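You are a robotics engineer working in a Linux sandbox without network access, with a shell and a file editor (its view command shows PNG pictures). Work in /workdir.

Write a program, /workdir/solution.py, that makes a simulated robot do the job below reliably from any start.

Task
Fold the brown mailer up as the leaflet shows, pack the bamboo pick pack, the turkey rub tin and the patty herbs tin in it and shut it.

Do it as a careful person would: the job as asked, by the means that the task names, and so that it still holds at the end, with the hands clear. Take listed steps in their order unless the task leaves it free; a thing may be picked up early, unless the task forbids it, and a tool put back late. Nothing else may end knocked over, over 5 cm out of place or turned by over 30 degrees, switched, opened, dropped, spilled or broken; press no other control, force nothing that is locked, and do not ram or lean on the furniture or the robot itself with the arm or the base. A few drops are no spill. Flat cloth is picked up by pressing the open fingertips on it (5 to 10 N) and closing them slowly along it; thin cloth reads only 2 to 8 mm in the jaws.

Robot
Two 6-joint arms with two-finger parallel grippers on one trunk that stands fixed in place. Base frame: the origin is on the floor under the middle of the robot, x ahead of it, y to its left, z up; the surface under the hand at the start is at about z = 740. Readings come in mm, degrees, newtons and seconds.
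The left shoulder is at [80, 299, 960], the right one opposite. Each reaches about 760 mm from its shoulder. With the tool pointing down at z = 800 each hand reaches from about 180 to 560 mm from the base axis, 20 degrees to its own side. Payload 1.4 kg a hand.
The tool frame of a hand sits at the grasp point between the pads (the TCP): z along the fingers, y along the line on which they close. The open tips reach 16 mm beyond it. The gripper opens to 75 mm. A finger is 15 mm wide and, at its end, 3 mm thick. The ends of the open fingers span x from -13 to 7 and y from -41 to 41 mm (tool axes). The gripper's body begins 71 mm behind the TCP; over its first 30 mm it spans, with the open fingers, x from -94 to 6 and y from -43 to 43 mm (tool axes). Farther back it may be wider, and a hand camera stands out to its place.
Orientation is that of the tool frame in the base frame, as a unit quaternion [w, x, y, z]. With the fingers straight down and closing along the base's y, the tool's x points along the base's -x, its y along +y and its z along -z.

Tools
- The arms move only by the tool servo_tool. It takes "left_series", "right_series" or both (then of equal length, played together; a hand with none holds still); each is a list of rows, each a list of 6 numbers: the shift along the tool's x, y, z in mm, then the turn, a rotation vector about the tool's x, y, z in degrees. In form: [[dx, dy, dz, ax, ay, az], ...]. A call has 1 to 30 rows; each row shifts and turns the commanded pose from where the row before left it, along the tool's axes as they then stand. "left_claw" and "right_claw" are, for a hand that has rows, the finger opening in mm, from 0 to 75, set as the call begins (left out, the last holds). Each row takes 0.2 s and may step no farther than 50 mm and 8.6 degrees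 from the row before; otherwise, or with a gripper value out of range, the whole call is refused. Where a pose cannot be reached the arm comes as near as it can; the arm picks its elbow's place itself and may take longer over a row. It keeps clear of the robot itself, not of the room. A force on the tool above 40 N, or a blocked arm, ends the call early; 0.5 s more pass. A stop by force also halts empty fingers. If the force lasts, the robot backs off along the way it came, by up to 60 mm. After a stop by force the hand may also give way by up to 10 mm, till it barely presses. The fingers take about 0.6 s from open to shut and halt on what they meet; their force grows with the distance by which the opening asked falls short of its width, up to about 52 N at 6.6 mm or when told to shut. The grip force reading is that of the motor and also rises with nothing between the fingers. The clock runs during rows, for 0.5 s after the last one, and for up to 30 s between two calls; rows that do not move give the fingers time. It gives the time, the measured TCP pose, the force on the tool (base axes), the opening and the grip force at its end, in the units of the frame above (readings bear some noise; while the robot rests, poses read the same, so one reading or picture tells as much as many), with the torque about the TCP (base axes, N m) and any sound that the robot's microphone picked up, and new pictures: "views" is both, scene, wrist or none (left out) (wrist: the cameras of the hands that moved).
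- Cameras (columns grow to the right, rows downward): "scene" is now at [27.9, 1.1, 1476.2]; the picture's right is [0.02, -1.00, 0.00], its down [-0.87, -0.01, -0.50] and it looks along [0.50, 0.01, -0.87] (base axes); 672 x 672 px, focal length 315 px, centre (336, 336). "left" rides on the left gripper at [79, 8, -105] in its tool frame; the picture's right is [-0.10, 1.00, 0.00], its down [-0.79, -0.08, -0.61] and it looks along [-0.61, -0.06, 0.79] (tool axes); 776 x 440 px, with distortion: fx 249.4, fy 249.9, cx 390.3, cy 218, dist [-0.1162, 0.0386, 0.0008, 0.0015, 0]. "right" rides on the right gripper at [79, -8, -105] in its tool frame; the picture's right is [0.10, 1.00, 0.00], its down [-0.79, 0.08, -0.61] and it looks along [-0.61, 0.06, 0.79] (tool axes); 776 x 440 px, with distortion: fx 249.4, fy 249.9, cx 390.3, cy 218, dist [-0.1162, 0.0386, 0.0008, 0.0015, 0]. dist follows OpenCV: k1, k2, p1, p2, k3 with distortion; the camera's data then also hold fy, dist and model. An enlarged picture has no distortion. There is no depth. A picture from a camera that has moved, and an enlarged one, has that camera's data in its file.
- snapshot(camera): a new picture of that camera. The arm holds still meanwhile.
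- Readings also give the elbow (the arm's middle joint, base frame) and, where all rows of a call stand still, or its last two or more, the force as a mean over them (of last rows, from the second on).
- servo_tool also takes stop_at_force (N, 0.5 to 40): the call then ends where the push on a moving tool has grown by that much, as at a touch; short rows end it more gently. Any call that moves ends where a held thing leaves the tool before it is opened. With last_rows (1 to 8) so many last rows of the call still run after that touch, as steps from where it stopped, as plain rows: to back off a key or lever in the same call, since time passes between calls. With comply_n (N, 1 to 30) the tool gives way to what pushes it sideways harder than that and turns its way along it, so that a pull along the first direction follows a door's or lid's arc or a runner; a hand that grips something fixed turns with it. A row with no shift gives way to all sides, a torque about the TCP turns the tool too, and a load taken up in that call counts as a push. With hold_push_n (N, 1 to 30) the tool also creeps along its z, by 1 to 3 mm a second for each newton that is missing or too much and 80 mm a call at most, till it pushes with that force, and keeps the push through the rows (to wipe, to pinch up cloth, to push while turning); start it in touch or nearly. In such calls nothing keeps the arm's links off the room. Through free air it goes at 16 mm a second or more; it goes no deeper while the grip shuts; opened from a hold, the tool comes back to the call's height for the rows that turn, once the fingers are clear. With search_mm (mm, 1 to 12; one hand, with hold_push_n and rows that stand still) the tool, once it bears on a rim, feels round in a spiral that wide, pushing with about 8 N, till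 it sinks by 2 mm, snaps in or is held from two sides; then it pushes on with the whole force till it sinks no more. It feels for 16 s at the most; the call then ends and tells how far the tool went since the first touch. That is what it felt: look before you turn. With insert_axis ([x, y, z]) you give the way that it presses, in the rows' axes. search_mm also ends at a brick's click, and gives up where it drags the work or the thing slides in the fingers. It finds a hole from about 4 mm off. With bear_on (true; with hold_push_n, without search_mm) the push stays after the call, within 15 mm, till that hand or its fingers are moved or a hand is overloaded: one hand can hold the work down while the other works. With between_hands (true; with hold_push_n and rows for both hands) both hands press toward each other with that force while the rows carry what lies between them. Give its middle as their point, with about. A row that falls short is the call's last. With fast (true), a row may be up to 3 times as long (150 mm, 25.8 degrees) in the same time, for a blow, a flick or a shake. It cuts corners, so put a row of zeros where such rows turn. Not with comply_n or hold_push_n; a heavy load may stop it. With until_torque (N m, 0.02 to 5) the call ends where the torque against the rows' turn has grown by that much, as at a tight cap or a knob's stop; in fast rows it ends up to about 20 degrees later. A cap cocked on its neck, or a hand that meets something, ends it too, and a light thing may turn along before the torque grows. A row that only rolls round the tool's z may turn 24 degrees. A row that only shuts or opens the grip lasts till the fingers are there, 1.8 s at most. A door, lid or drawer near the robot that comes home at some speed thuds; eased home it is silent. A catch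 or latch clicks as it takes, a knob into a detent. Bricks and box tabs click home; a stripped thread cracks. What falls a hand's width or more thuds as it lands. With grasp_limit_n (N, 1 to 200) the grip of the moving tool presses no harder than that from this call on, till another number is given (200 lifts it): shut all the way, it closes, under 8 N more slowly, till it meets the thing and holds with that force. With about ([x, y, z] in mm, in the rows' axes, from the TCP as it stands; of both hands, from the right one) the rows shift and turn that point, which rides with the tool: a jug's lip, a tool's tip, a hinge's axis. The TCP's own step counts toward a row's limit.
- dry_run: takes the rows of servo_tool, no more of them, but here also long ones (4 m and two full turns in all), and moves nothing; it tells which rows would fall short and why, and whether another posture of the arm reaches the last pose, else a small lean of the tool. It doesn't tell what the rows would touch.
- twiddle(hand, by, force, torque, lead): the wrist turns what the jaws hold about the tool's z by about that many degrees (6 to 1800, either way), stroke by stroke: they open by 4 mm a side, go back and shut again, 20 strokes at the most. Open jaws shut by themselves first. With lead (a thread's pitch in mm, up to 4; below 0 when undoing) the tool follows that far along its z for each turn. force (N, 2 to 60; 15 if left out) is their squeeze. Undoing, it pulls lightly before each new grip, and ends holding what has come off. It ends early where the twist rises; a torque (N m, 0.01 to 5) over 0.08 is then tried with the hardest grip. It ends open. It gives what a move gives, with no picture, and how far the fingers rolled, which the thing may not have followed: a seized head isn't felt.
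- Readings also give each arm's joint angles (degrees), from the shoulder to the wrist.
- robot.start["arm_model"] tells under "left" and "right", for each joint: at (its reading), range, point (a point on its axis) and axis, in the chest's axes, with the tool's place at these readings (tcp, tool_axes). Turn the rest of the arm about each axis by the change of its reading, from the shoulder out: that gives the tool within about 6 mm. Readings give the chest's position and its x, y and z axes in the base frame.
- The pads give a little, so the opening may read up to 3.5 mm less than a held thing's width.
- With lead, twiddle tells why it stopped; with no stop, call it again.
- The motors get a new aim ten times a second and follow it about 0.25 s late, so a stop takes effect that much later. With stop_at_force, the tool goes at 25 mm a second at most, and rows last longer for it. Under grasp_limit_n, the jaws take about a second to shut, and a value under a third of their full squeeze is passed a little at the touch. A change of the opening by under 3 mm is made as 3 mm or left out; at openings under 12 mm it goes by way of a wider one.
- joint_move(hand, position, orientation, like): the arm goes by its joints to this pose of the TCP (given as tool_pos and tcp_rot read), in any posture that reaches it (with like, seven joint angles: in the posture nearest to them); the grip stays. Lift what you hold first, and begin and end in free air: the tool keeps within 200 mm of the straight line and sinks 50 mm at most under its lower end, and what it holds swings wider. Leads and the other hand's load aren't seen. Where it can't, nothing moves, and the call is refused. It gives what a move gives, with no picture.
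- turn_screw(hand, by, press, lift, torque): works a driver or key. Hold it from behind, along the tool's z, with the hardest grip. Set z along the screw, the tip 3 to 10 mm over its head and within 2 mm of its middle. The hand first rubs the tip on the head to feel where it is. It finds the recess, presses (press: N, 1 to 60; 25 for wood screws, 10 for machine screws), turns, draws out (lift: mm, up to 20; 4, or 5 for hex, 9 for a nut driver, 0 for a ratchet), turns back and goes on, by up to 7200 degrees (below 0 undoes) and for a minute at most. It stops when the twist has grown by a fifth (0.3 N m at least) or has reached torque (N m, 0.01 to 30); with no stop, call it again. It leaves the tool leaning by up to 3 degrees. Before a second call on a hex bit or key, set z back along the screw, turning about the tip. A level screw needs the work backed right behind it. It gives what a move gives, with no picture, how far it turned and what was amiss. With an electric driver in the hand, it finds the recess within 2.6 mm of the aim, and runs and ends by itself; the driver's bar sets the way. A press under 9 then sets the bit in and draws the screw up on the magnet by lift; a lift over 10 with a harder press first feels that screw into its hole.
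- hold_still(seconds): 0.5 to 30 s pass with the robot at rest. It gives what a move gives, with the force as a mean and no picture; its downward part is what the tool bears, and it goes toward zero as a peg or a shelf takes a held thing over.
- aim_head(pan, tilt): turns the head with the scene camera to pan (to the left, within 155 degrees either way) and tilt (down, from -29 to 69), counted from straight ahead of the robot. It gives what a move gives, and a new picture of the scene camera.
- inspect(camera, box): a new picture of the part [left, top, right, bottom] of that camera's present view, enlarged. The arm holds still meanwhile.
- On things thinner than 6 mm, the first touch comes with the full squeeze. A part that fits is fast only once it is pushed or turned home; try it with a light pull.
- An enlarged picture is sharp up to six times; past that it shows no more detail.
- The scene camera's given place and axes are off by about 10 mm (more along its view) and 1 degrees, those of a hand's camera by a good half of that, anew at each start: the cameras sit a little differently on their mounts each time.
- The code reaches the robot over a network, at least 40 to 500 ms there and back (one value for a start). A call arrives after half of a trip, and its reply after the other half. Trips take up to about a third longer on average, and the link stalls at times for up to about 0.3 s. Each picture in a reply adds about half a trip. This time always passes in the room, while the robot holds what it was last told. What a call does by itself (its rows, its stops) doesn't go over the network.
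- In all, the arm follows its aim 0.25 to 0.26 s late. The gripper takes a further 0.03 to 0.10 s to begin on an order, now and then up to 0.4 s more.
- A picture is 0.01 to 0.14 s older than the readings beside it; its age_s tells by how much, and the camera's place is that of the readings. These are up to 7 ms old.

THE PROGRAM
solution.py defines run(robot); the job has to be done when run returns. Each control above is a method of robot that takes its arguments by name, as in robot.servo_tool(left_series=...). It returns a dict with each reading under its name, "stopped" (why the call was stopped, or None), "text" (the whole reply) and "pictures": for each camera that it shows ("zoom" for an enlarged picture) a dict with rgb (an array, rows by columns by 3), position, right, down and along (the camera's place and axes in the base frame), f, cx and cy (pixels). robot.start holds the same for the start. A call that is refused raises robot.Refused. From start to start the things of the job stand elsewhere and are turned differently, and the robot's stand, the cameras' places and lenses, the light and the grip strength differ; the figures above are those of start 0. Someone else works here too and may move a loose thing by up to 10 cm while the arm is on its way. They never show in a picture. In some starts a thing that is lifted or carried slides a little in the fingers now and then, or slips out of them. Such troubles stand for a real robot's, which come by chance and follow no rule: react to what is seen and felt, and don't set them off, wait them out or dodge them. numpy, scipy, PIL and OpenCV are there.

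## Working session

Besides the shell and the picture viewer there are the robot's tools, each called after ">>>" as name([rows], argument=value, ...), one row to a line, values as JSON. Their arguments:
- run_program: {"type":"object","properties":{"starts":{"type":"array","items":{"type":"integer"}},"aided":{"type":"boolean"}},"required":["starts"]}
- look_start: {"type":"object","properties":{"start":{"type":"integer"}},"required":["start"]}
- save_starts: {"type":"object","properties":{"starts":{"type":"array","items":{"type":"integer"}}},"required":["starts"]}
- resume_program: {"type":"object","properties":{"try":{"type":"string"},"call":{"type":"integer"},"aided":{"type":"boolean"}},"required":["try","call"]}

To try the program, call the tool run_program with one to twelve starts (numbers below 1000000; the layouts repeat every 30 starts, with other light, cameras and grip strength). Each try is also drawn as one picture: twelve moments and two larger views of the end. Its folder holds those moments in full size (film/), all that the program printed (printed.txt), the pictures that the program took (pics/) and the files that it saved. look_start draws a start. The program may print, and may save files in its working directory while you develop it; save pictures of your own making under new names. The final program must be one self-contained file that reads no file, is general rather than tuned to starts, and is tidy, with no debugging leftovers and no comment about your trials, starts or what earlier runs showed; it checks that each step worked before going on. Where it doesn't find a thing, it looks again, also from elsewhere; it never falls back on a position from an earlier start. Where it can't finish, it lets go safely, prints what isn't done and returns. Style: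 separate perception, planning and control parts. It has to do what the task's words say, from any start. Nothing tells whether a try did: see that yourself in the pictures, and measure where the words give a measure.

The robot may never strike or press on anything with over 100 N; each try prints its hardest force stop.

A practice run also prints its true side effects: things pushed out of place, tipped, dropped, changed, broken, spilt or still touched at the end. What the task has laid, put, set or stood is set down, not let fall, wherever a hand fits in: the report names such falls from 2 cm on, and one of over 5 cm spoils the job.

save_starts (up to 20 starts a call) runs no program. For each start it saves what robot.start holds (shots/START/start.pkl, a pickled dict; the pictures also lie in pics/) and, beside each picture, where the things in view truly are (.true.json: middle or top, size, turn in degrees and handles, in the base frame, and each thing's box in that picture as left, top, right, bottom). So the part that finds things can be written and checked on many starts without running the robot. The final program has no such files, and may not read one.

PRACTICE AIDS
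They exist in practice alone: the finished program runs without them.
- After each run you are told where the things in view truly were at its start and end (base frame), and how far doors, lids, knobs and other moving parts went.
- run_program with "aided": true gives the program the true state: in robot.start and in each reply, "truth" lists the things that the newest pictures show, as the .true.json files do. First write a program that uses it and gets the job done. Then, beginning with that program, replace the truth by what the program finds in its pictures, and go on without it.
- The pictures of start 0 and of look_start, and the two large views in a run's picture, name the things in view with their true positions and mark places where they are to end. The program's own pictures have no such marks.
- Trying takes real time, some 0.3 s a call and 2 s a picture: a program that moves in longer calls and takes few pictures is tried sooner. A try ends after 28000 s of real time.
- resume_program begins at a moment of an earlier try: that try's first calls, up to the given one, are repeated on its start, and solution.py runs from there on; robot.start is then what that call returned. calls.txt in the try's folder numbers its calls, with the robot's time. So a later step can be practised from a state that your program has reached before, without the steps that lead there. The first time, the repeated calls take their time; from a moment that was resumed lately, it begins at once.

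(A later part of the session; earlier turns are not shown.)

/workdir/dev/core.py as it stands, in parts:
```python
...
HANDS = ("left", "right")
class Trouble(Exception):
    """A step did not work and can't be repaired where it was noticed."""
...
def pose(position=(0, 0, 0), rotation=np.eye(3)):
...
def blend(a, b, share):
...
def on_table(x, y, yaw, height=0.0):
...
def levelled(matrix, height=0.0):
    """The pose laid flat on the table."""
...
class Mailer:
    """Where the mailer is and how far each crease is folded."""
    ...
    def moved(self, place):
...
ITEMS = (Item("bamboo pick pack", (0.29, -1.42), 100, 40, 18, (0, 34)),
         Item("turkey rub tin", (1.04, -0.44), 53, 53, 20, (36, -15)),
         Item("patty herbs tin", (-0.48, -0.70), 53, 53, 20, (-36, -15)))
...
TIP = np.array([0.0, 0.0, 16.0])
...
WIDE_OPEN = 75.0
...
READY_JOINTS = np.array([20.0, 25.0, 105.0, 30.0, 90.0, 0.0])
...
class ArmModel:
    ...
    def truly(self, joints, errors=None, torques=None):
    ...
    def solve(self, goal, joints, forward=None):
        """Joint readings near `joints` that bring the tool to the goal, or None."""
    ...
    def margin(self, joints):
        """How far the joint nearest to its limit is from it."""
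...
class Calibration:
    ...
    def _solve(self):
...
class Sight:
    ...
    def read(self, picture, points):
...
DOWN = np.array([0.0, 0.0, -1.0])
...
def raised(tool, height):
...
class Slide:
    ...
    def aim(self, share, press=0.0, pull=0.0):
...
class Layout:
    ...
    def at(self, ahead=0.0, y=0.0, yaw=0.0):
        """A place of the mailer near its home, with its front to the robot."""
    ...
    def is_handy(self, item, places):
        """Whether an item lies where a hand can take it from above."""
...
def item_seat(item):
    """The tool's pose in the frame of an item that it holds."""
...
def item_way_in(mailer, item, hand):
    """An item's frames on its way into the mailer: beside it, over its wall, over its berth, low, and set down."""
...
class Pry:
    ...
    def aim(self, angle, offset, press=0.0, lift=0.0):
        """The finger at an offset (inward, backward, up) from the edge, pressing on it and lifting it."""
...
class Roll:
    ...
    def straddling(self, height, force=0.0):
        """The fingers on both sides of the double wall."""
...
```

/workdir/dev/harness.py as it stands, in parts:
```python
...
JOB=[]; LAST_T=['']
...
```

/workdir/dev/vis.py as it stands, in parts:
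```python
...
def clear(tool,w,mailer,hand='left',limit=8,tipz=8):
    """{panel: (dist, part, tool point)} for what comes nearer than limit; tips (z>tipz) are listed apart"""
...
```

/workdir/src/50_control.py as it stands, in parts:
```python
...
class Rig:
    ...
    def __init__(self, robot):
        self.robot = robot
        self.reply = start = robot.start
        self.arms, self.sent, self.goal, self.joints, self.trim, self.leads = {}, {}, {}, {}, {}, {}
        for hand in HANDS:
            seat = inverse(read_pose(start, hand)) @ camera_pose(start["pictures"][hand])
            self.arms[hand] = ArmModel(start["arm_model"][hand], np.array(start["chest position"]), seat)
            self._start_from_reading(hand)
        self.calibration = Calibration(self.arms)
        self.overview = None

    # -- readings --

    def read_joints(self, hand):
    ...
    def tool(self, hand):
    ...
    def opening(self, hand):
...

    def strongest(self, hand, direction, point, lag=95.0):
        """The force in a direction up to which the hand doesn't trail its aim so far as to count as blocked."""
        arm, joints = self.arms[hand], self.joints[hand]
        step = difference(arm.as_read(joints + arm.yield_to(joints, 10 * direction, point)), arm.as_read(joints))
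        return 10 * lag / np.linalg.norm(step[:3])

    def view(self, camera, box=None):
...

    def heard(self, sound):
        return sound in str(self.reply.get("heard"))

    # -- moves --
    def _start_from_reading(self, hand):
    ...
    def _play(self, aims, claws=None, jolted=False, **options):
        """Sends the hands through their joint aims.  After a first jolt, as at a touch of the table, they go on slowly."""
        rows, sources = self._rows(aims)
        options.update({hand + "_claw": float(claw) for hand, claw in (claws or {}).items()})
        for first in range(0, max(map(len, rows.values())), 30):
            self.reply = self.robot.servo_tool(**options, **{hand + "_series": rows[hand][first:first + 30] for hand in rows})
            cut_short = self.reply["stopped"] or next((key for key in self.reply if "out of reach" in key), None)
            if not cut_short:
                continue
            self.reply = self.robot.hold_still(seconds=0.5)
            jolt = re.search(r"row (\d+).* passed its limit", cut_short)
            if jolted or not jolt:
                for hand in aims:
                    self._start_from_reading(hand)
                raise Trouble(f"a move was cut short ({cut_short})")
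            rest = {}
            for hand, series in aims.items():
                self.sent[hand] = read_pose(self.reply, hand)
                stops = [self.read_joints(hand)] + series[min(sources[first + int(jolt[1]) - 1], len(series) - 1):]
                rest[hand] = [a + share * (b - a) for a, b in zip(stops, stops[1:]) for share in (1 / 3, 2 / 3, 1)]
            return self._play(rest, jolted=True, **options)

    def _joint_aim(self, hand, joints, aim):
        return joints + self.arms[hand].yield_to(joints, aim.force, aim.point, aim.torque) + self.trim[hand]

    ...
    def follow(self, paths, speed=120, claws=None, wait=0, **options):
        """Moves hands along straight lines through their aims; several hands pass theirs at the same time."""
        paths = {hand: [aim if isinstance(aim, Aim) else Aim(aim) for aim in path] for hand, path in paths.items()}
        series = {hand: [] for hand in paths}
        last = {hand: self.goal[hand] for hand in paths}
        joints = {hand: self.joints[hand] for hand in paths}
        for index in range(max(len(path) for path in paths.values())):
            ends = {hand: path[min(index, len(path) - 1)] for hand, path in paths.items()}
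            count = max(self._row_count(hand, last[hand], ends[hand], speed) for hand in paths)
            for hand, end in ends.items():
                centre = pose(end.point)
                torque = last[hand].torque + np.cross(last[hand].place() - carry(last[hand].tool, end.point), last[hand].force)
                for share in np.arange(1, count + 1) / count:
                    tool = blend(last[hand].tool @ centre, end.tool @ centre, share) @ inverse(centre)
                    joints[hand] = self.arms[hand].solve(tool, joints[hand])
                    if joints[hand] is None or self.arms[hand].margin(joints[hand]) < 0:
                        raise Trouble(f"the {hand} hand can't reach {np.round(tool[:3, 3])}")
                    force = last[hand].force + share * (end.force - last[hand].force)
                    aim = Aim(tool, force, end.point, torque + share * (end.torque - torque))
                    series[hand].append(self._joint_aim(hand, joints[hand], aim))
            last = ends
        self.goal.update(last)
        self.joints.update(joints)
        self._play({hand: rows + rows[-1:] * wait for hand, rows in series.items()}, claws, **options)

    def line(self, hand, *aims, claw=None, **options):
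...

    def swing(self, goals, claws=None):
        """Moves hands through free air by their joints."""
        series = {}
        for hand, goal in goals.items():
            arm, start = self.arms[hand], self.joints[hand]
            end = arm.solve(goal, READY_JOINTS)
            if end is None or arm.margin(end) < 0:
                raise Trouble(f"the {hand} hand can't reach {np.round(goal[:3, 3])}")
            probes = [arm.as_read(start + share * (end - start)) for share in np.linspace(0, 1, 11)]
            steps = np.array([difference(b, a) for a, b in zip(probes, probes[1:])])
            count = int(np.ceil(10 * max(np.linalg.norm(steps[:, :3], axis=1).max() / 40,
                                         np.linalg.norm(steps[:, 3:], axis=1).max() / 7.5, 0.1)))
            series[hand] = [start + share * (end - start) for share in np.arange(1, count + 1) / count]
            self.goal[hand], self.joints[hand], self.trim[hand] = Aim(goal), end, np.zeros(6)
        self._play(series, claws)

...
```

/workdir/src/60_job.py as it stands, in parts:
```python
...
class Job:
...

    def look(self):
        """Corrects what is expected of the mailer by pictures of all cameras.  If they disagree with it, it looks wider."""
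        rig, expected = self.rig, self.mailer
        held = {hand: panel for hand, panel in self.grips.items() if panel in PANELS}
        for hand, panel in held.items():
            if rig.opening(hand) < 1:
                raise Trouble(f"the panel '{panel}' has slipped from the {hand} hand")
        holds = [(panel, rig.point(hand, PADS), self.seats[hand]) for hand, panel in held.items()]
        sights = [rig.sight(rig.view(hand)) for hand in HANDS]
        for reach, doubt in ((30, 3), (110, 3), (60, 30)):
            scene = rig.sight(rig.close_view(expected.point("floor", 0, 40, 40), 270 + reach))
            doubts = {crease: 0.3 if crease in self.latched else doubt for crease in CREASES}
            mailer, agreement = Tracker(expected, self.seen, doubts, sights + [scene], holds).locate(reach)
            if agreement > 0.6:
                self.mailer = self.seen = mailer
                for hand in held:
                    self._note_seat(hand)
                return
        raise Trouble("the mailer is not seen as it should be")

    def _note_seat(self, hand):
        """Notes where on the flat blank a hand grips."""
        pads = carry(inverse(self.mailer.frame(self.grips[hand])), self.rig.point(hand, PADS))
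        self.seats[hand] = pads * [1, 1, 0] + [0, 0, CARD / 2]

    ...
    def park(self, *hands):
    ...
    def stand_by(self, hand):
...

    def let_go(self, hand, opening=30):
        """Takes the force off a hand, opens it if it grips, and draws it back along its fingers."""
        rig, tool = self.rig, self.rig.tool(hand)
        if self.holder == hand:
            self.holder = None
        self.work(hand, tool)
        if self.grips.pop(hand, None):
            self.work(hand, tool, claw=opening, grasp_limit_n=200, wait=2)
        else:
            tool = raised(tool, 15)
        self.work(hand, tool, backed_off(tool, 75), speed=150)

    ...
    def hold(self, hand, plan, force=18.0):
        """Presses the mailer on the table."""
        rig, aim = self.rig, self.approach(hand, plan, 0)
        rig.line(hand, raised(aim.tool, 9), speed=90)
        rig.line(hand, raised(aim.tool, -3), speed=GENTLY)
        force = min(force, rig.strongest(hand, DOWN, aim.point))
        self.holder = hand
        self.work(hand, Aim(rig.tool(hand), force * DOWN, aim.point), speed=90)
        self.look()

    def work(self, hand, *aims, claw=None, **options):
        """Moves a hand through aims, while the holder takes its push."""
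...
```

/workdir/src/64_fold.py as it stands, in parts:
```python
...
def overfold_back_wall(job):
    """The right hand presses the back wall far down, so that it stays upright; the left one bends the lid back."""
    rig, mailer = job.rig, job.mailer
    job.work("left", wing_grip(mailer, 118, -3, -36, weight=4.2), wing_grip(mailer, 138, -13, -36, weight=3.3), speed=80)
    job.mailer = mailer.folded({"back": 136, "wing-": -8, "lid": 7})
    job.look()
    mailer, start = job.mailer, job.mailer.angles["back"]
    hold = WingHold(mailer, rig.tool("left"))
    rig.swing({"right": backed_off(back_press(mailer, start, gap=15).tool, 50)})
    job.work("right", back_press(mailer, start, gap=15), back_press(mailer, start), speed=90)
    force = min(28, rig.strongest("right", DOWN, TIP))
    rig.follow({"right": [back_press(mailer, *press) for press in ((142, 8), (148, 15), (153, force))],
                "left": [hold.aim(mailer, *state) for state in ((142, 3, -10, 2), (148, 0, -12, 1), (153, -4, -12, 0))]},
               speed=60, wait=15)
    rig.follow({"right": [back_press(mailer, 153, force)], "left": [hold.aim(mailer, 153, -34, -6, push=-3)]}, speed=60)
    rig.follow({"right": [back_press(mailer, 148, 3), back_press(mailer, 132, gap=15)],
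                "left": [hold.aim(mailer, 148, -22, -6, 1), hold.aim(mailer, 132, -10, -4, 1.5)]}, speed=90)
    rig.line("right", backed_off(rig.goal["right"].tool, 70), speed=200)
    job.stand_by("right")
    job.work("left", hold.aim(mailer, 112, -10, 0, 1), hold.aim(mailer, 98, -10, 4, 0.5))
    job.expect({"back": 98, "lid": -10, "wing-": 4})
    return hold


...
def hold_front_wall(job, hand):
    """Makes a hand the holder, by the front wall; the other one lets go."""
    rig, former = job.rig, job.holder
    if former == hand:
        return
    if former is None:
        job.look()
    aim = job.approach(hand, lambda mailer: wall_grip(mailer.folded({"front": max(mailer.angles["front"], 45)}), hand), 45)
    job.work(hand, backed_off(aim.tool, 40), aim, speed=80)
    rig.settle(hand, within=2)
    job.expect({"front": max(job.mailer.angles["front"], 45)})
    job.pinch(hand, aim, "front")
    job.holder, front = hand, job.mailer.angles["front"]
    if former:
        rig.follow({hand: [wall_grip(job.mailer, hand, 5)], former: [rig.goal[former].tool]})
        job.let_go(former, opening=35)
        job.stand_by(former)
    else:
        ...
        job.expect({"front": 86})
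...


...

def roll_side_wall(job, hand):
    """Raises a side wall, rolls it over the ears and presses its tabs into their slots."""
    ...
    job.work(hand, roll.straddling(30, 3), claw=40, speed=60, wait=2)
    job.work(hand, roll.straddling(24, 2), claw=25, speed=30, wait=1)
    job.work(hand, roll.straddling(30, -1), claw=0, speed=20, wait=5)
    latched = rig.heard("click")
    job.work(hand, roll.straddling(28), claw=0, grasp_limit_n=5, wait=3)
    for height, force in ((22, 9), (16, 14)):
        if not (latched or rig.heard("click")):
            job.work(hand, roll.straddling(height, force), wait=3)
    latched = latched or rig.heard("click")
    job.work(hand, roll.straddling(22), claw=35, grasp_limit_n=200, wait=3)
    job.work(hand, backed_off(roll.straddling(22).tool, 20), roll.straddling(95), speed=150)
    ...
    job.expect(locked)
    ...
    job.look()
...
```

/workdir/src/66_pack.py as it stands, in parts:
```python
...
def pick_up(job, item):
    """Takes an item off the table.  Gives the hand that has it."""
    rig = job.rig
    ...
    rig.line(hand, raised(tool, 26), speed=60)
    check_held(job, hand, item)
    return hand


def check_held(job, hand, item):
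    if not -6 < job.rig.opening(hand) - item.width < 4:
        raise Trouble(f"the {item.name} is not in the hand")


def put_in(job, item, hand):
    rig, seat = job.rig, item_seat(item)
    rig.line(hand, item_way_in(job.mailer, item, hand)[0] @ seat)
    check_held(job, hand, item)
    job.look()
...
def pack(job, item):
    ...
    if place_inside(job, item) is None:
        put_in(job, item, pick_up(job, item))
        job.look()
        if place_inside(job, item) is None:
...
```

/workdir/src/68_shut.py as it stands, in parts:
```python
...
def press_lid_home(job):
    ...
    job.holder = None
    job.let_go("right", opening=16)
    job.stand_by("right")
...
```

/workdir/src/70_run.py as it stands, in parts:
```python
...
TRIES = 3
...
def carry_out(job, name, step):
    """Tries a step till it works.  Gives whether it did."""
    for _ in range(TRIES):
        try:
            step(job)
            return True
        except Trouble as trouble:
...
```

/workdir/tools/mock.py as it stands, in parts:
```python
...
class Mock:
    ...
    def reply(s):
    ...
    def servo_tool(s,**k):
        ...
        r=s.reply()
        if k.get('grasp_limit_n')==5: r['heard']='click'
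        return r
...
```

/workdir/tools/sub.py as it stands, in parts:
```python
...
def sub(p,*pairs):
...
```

```bash
cd /workdir/tools && cat > /tmp/e4.py <<'E'
from sub import sub
sub('src/50_control.py',
'''        self.overview = None

''','''        self.overview = None
        self.boldness = 1.0

''',
'''    def strongest(self, hand, direction, point, lag=95.0):
        """The force in a direction up to which the hand doesn't trail its aim so far as to count as blocked."""
''','''    def strongest(self, hand, direction, point, lag):
        """The force in a direction at which the hand trails its aim by a lag (mm); less once an arm has counted as blocked."""
''',
'''        return 10 * lag / np.linalg.norm(step[:3])
''','''        return 10 * self.boldness * lag / np.linalg.norm(step[:3])
''',
'''            if jolted or not jolt:
                for hand in aims:
                    self._start_from_reading(hand)
''','''            if jolted or not jolt:
                self.boldness *= 0.9 if "blocked" in cut_short else 1
                for hand in aims:
                    self._start_from_reading(hand)
''',
'''    def heard(self, sound):
        return sound in str(self.reply.get("heard"))
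''','''    def clicks(self):
        return str(self.reply.get("heard")).count("click")
''',
'''    def swing(self, goals, claws=None):
        """Moves hands through free air by their joints."""
        series = {}
        for hand, goal in goals.items():
            arm, start = self.arms[hand], self.joints[hand]
            end = arm.solve(goal, READY_JOINTS)
            if end is None or arm.margin(end) < 0:
                raise Trouble(f"the {hand} hand can't reach {np.round(goal[:3, 3])}")
''','''    def glide(self, hand, goal):
        """Moves a hand along a straight line, and turns it the way round that its wrist allows."""
        start, end, origin = self.joints[hand], self._solve(hand, goal, READY_JOINTS), self.goal[hand].tool
        self.line(hand, *[pose(blend(origin, goal, share)[:3, 3], self.arms[hand].truly(start + share * (end - start))[:3, :3])
                          for share in (0.25, 0.5, 0.75, 1)])

    def swing(self, goals, claws=None):
        """Moves hands through free air by their joints."""
        series, ends = {}, {hand: self._solve(hand, goal, READY_JOINTS) for hand, goal in goals.items()}
        for hand, goal in goals.items():
            arm, start, end = self.arms[hand], self.joints[hand], ends[hand]
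''',
'''                    joints[hand] = self.arms[hand].solve(tool, joints[hand])
                    if joints[hand] is None or self.arms[hand].margin(joints[hand]) < 0:
                        raise Trouble(f"the {hand} hand can't reach {np.round(tool[:3, 3])}")
''','''                    joints[hand] = self._solve(hand, tool, joints[hand])
''',
'''    def _joint_aim(self, hand, joints, aim):''','''    def _solve(self, hand, tool, near):
        joints = self.arms[hand].solve(tool, near)
        if joints is None or self.arms[hand].margin(joints) < 0:
            raise Trouble(f"the {hand} hand can't reach {np.round(tool[:3, 3])}")
        return joints

    def _joint_aim(self, hand, joints, aim):''')
sub('src/60_job.py',
'''        force = min(force, rig.strongest(hand, DOWN, aim.point))
''','''        force = min(force, rig.strongest(hand, DOWN, aim.point, lag=85))
''',
'''    def look(self):
        """Corrects what is expected of the mailer by pictures of all cameras.  If they disagree with it, it looks wider."""
''','''    def look(self, searches=((30, 3), (110, 3), (60, 30))):
        """Corrects what is expected of the mailer by pictures of all cameras.

        Each search tells how far off its place (mm) and its creases (degrees) may be; the first that fits is taken.
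        """
''',
'''        for reach, doubt in ((30, 3), (110, 3), (60, 30)):
''','''        for reach, doubt in searches:
''',
'''    def _note_seat(self, hand):''','''    def look_afresh(self):
        """Finds out how the mailer has sprung back after it was let go: from afar, then from both sides."""
        self.mailer = self.seen = self.mailer.moved(levelled(self.mailer.place))
        self.look(((40, 30), (110, 30)))
        for hand in HANDS:
            self.stand_by(hand)
        self.look(((30, 15),))

    def _note_seat(self, hand):''',
'''            self.work(hand, tool, claw=opening, grasp_limit_n=200, wait=2)
''','''            self.work(hand, tool, claw=min(rig.opening(hand) + opening, WIDE_OPEN), grasp_limit_n=200, wait=2)
''',
'''    def let_go(self, hand, opening=30):
        """Takes the force off a hand, opens it if it grips, and draws it back along its fingers."""''',
'''    def let_go(self, hand, opening=28):
        """Takes the force off a hand, opens it by so much if it grips, and draws it back along its fingers."""''')
sub('src/68_shut.py','job.let_go("right", opening=16)','job.let_go("right", opening=11)')
sub('src/64_fold.py',
'job.let_go(former, opening=35)','job.let_go(former, opening=32)',
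'''min(28, rig.strongest("right", DOWN, TIP))''','''min(28, rig.strongest("right", DOWN, TIP, lag=95))''',
'''def roll_side_wall(job, hand):''','''def press_tabs_home(job, roll):
    """Pinches the double wall hard, then lightly, and drags its inner wall down.  Gives whether the tabs clicked."""
    hand, clicks = roll.hand, 0
    for squeeze in (5, 4, 6):
        job.work(hand, roll.straddling(24, 2), claw=25, grasp_limit_n=200, speed=30, wait=1)
        for height, force, grip_force, wait in ((30, -1, 200, 5), (28, 0, squeeze, 3), (22, 9, squeeze, 3), (16, 14, squeeze, 3)):
            job.work(hand, roll.straddling(height, force), claw=0, grasp_limit_n=grip_force, speed=20 if force < 0 else 120, wait=wait)
            clicks += job.rig.clicks()
            if clicks > 1:
                return True
    return clicks > 0


def roll_side_wall(job, hand):''',
'''    job.work(hand, roll.straddling(24, 2), claw=25, speed=30, wait=1)
    job.work(hand, roll.straddling(30, -1), claw=0, speed=20, wait=5)
    latched = rig.heard("click")
    job.work(hand, roll.straddling(28), claw=0, grasp_limit_n=5, wait=3)
    for height, force in ((22, 9), (16, 14)):
        if not (latched or rig.heard("click")):
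            job.work(hand, roll.straddling(height, force), wait=3)
    latched = latched or rig.heard("click")
''','''    latched = press_tabs_home(job, roll)
''')
sub('src/66_pack.py',
'''    """Takes an item off the table.  Gives the hand that has it."""''','''    """Takes an item off the table.  Gives the hand that has it, and the pose in which it took it."""''',
'''    check_held(job, hand, item)
    return hand


def check_held(job, hand, item):
    if not -6 < job.rig.opening(hand) - item.width < 4:
        raise Trouble(f"the {item.name} is not in the hand")


def put_in(job, item, hand):
    rig, seat = job.rig, item_seat(item)
    rig.line(hand, item_way_in(job.mailer, item, hand)[0] @ seat)
''','''    return hand, tool


def is_held(job, hand, item):
    return -6 < job.rig.opening(hand) - item.width < 4


def check_held(job, hand, item):
    if not is_held(job, hand, item):
        raise Trouble(f"the {item.name} is not in the hand")


def put_back(job, hand, tool):
    """Sets an item down where it was taken."""
    rig, now = job.rig, job.rig.goal[hand].tool
    if np.linalg.norm((now - tool)[:2, 3]) > 5:
        rig.line(hand, raised(now, tool[2, 3] + 80 - now[2, 3]))
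        rig.glide(hand, raised(tool, 80))
    rig.line(hand, tool, speed=60)


def put_in(job, item, hand):
    rig, seat = job.rig, item_seat(item)
    check_held(job, hand, item)
    rig.glide(hand, item_way_in(job.mailer, item, hand)[0] @ seat)
''',
'''        put_in(job, item, pick_up(job, item))
''','''        hand, tool = pick_up(job, item)
        try:
            put_in(job, item, hand)
        finally:
            if hand in job.grips and is_held(job, hand, item):
                put_back(job, hand, tool)
''')
sub('src/70_run.py',
'''    for _ in range(TRIES):
        try:
            step(job)
''','''    for tried in range(TRIES):
        try:
            if tried and step not in (calibrate, survey, make_room):
                job.look_afresh()
            step(job)
''')
sub('tools/mock.py',"r['heard']='click'","r['heard']='click, click'")
E
PYTHONPATH=. python3 /tmp/e4.py; cd ..; python3 tools/build.py; cat > /tmp/pk.py <<'E'
import sys; sys.argv=['m','2','0','1']; exec(open('/workdir/tools/mock.py').read())
job=harness.JOB[0]; job.mailer=Mailer(job.layout.at()); bad={}
for item in ITEMS[:2]:
  sgn=1 if item.round else -1
  for x,y in ((300,416),(325,460),(390,416),(455,416),(455,460),(500,390),(320,390)):
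    for yaw in range(0,180,15) if not item.round else [0]:
      for box in ((0,0,0),(25,-25*sgn,8),(-20,25*sgn,-8)):
        job.mailer=Mailer(job.layout.at(*box)); job.places={item:on_table(x,sgn*y,yaw)}
        if not job.layout.is_handy(item,job.places): continue
        try: job.park(*HANDS); h,t=pick_up(job,item); put_in(job,item,h)
        except Trouble as e: bad.setdefault((item.name[:3],x,y,box),[]).append((yaw,str(e)[-18:])); job.grips.clear()
for k,v in bad.items(): print(k,[a for a,b in v],v[0][1])
E
python3 /tmp/pk.py | cut -c1-200
```

```text
2 51 s 30 calls cal13
('bam', 300, 416, (25, 25, 8)) [0, 15, 30, 45, 60, 75, 90, 105, 120, 135, 150, 165] h [445.  25. 841.]
('bam', 325, 460, (25, 25, 8)) [0, 15, 30, 45, 60, 75, 90, 105, 120, 135, 150, 165] h [445.  25. 841.]
('bam', 390, 416, (25, 25, 8)) [0, 15, 30, 45, 60, 75, 90, 105, 120, 135, 150, 165] h [445.  25. 841.]
('bam', 455, 416, (25, 25, 8)) [0, 15, 30, 45, 60, 75, 90, 105, 120, 135, 150, 165] h [445.  25. 841.]
('bam', 455, 460, (25, 25, 8)) [0, 15, 30, 45, 60, 75, 90, 105, 120, 135, 150, 165] h [445.  25. 841.]
('bam', 320, 390, (25, 25, 8)) [0, 15, 30, 45, 60, 75, 90, 105, 120, 135, 150, 165] h [445.  25. 841.]
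```

```bash
cd /workdir; ls; wc -l src/*.py; cat solution.py | head -30
```

```text
dev
old
pics
runs
shots
solution.py
src
start0
tools
    20 src/00_head.py
   117 src/10_geometry.py
   115 src/20_mailer.py
    23 src/21_items.py
   139 src/22_arm.py
   112 src/30_camera.py
   185 src/32_blank.py
    63 src/34_table.py
   245 src/36_track.py
   108 src/40_plan.py
   158 src/42_table_plan.py
   206 src/44_folds.py
   217 src/50_control.py
   180 src/60_job.py
    75 src/62_prepare.py
   286 src/64_fold.py
   114 src/66_pack.py
   106 src/68_shut.py
    51 src/70_run.py
  2520 total
import sys; sys.path.insert(0,'/workdir/dev')
from harness import *
@quiet
def run(robot):
    job=load(robot,62,16,4); rig=job.rig; rig.reply=robot.start; h='right'
    for k in HANDS: rig._start_from_reading(k)
    base=read_pose(rig.reply,h); q0=rig.read_joints(h); arm=rig.arms[h]
    def ramp(name,dq,steps):
        rig._start_from_reading(h)
        for s in steps:
            sent=arm.as_read(q0+s*dq)
            try: rig._play({h:[q0+s*dq]*2})
            except Trouble as t: log('BLOCK',name,s,str(t)[20:60]); break
            d=difference(rig.sent[h],read_pose(rig.reply,h)); log('LAG',name,s,rig.leads[h][0]-rig.read_joints(h),round(np.linalg.norm(d[:3])),round(np.linalg.norm(d[3:]),1),rig.force(h))
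        rig._play({h:[q0]*2})
    dq=arm.yield_to(q0,DOWN,np.array([0,0,16.]))
    ramp('slow',dq,[6,10,12,13,14,15,16,17,18,19,20,22])
    ramp('fast12',dq,[12]); ramp('fast14',dq,[14]); ramp('fast13',dq,[13])
```

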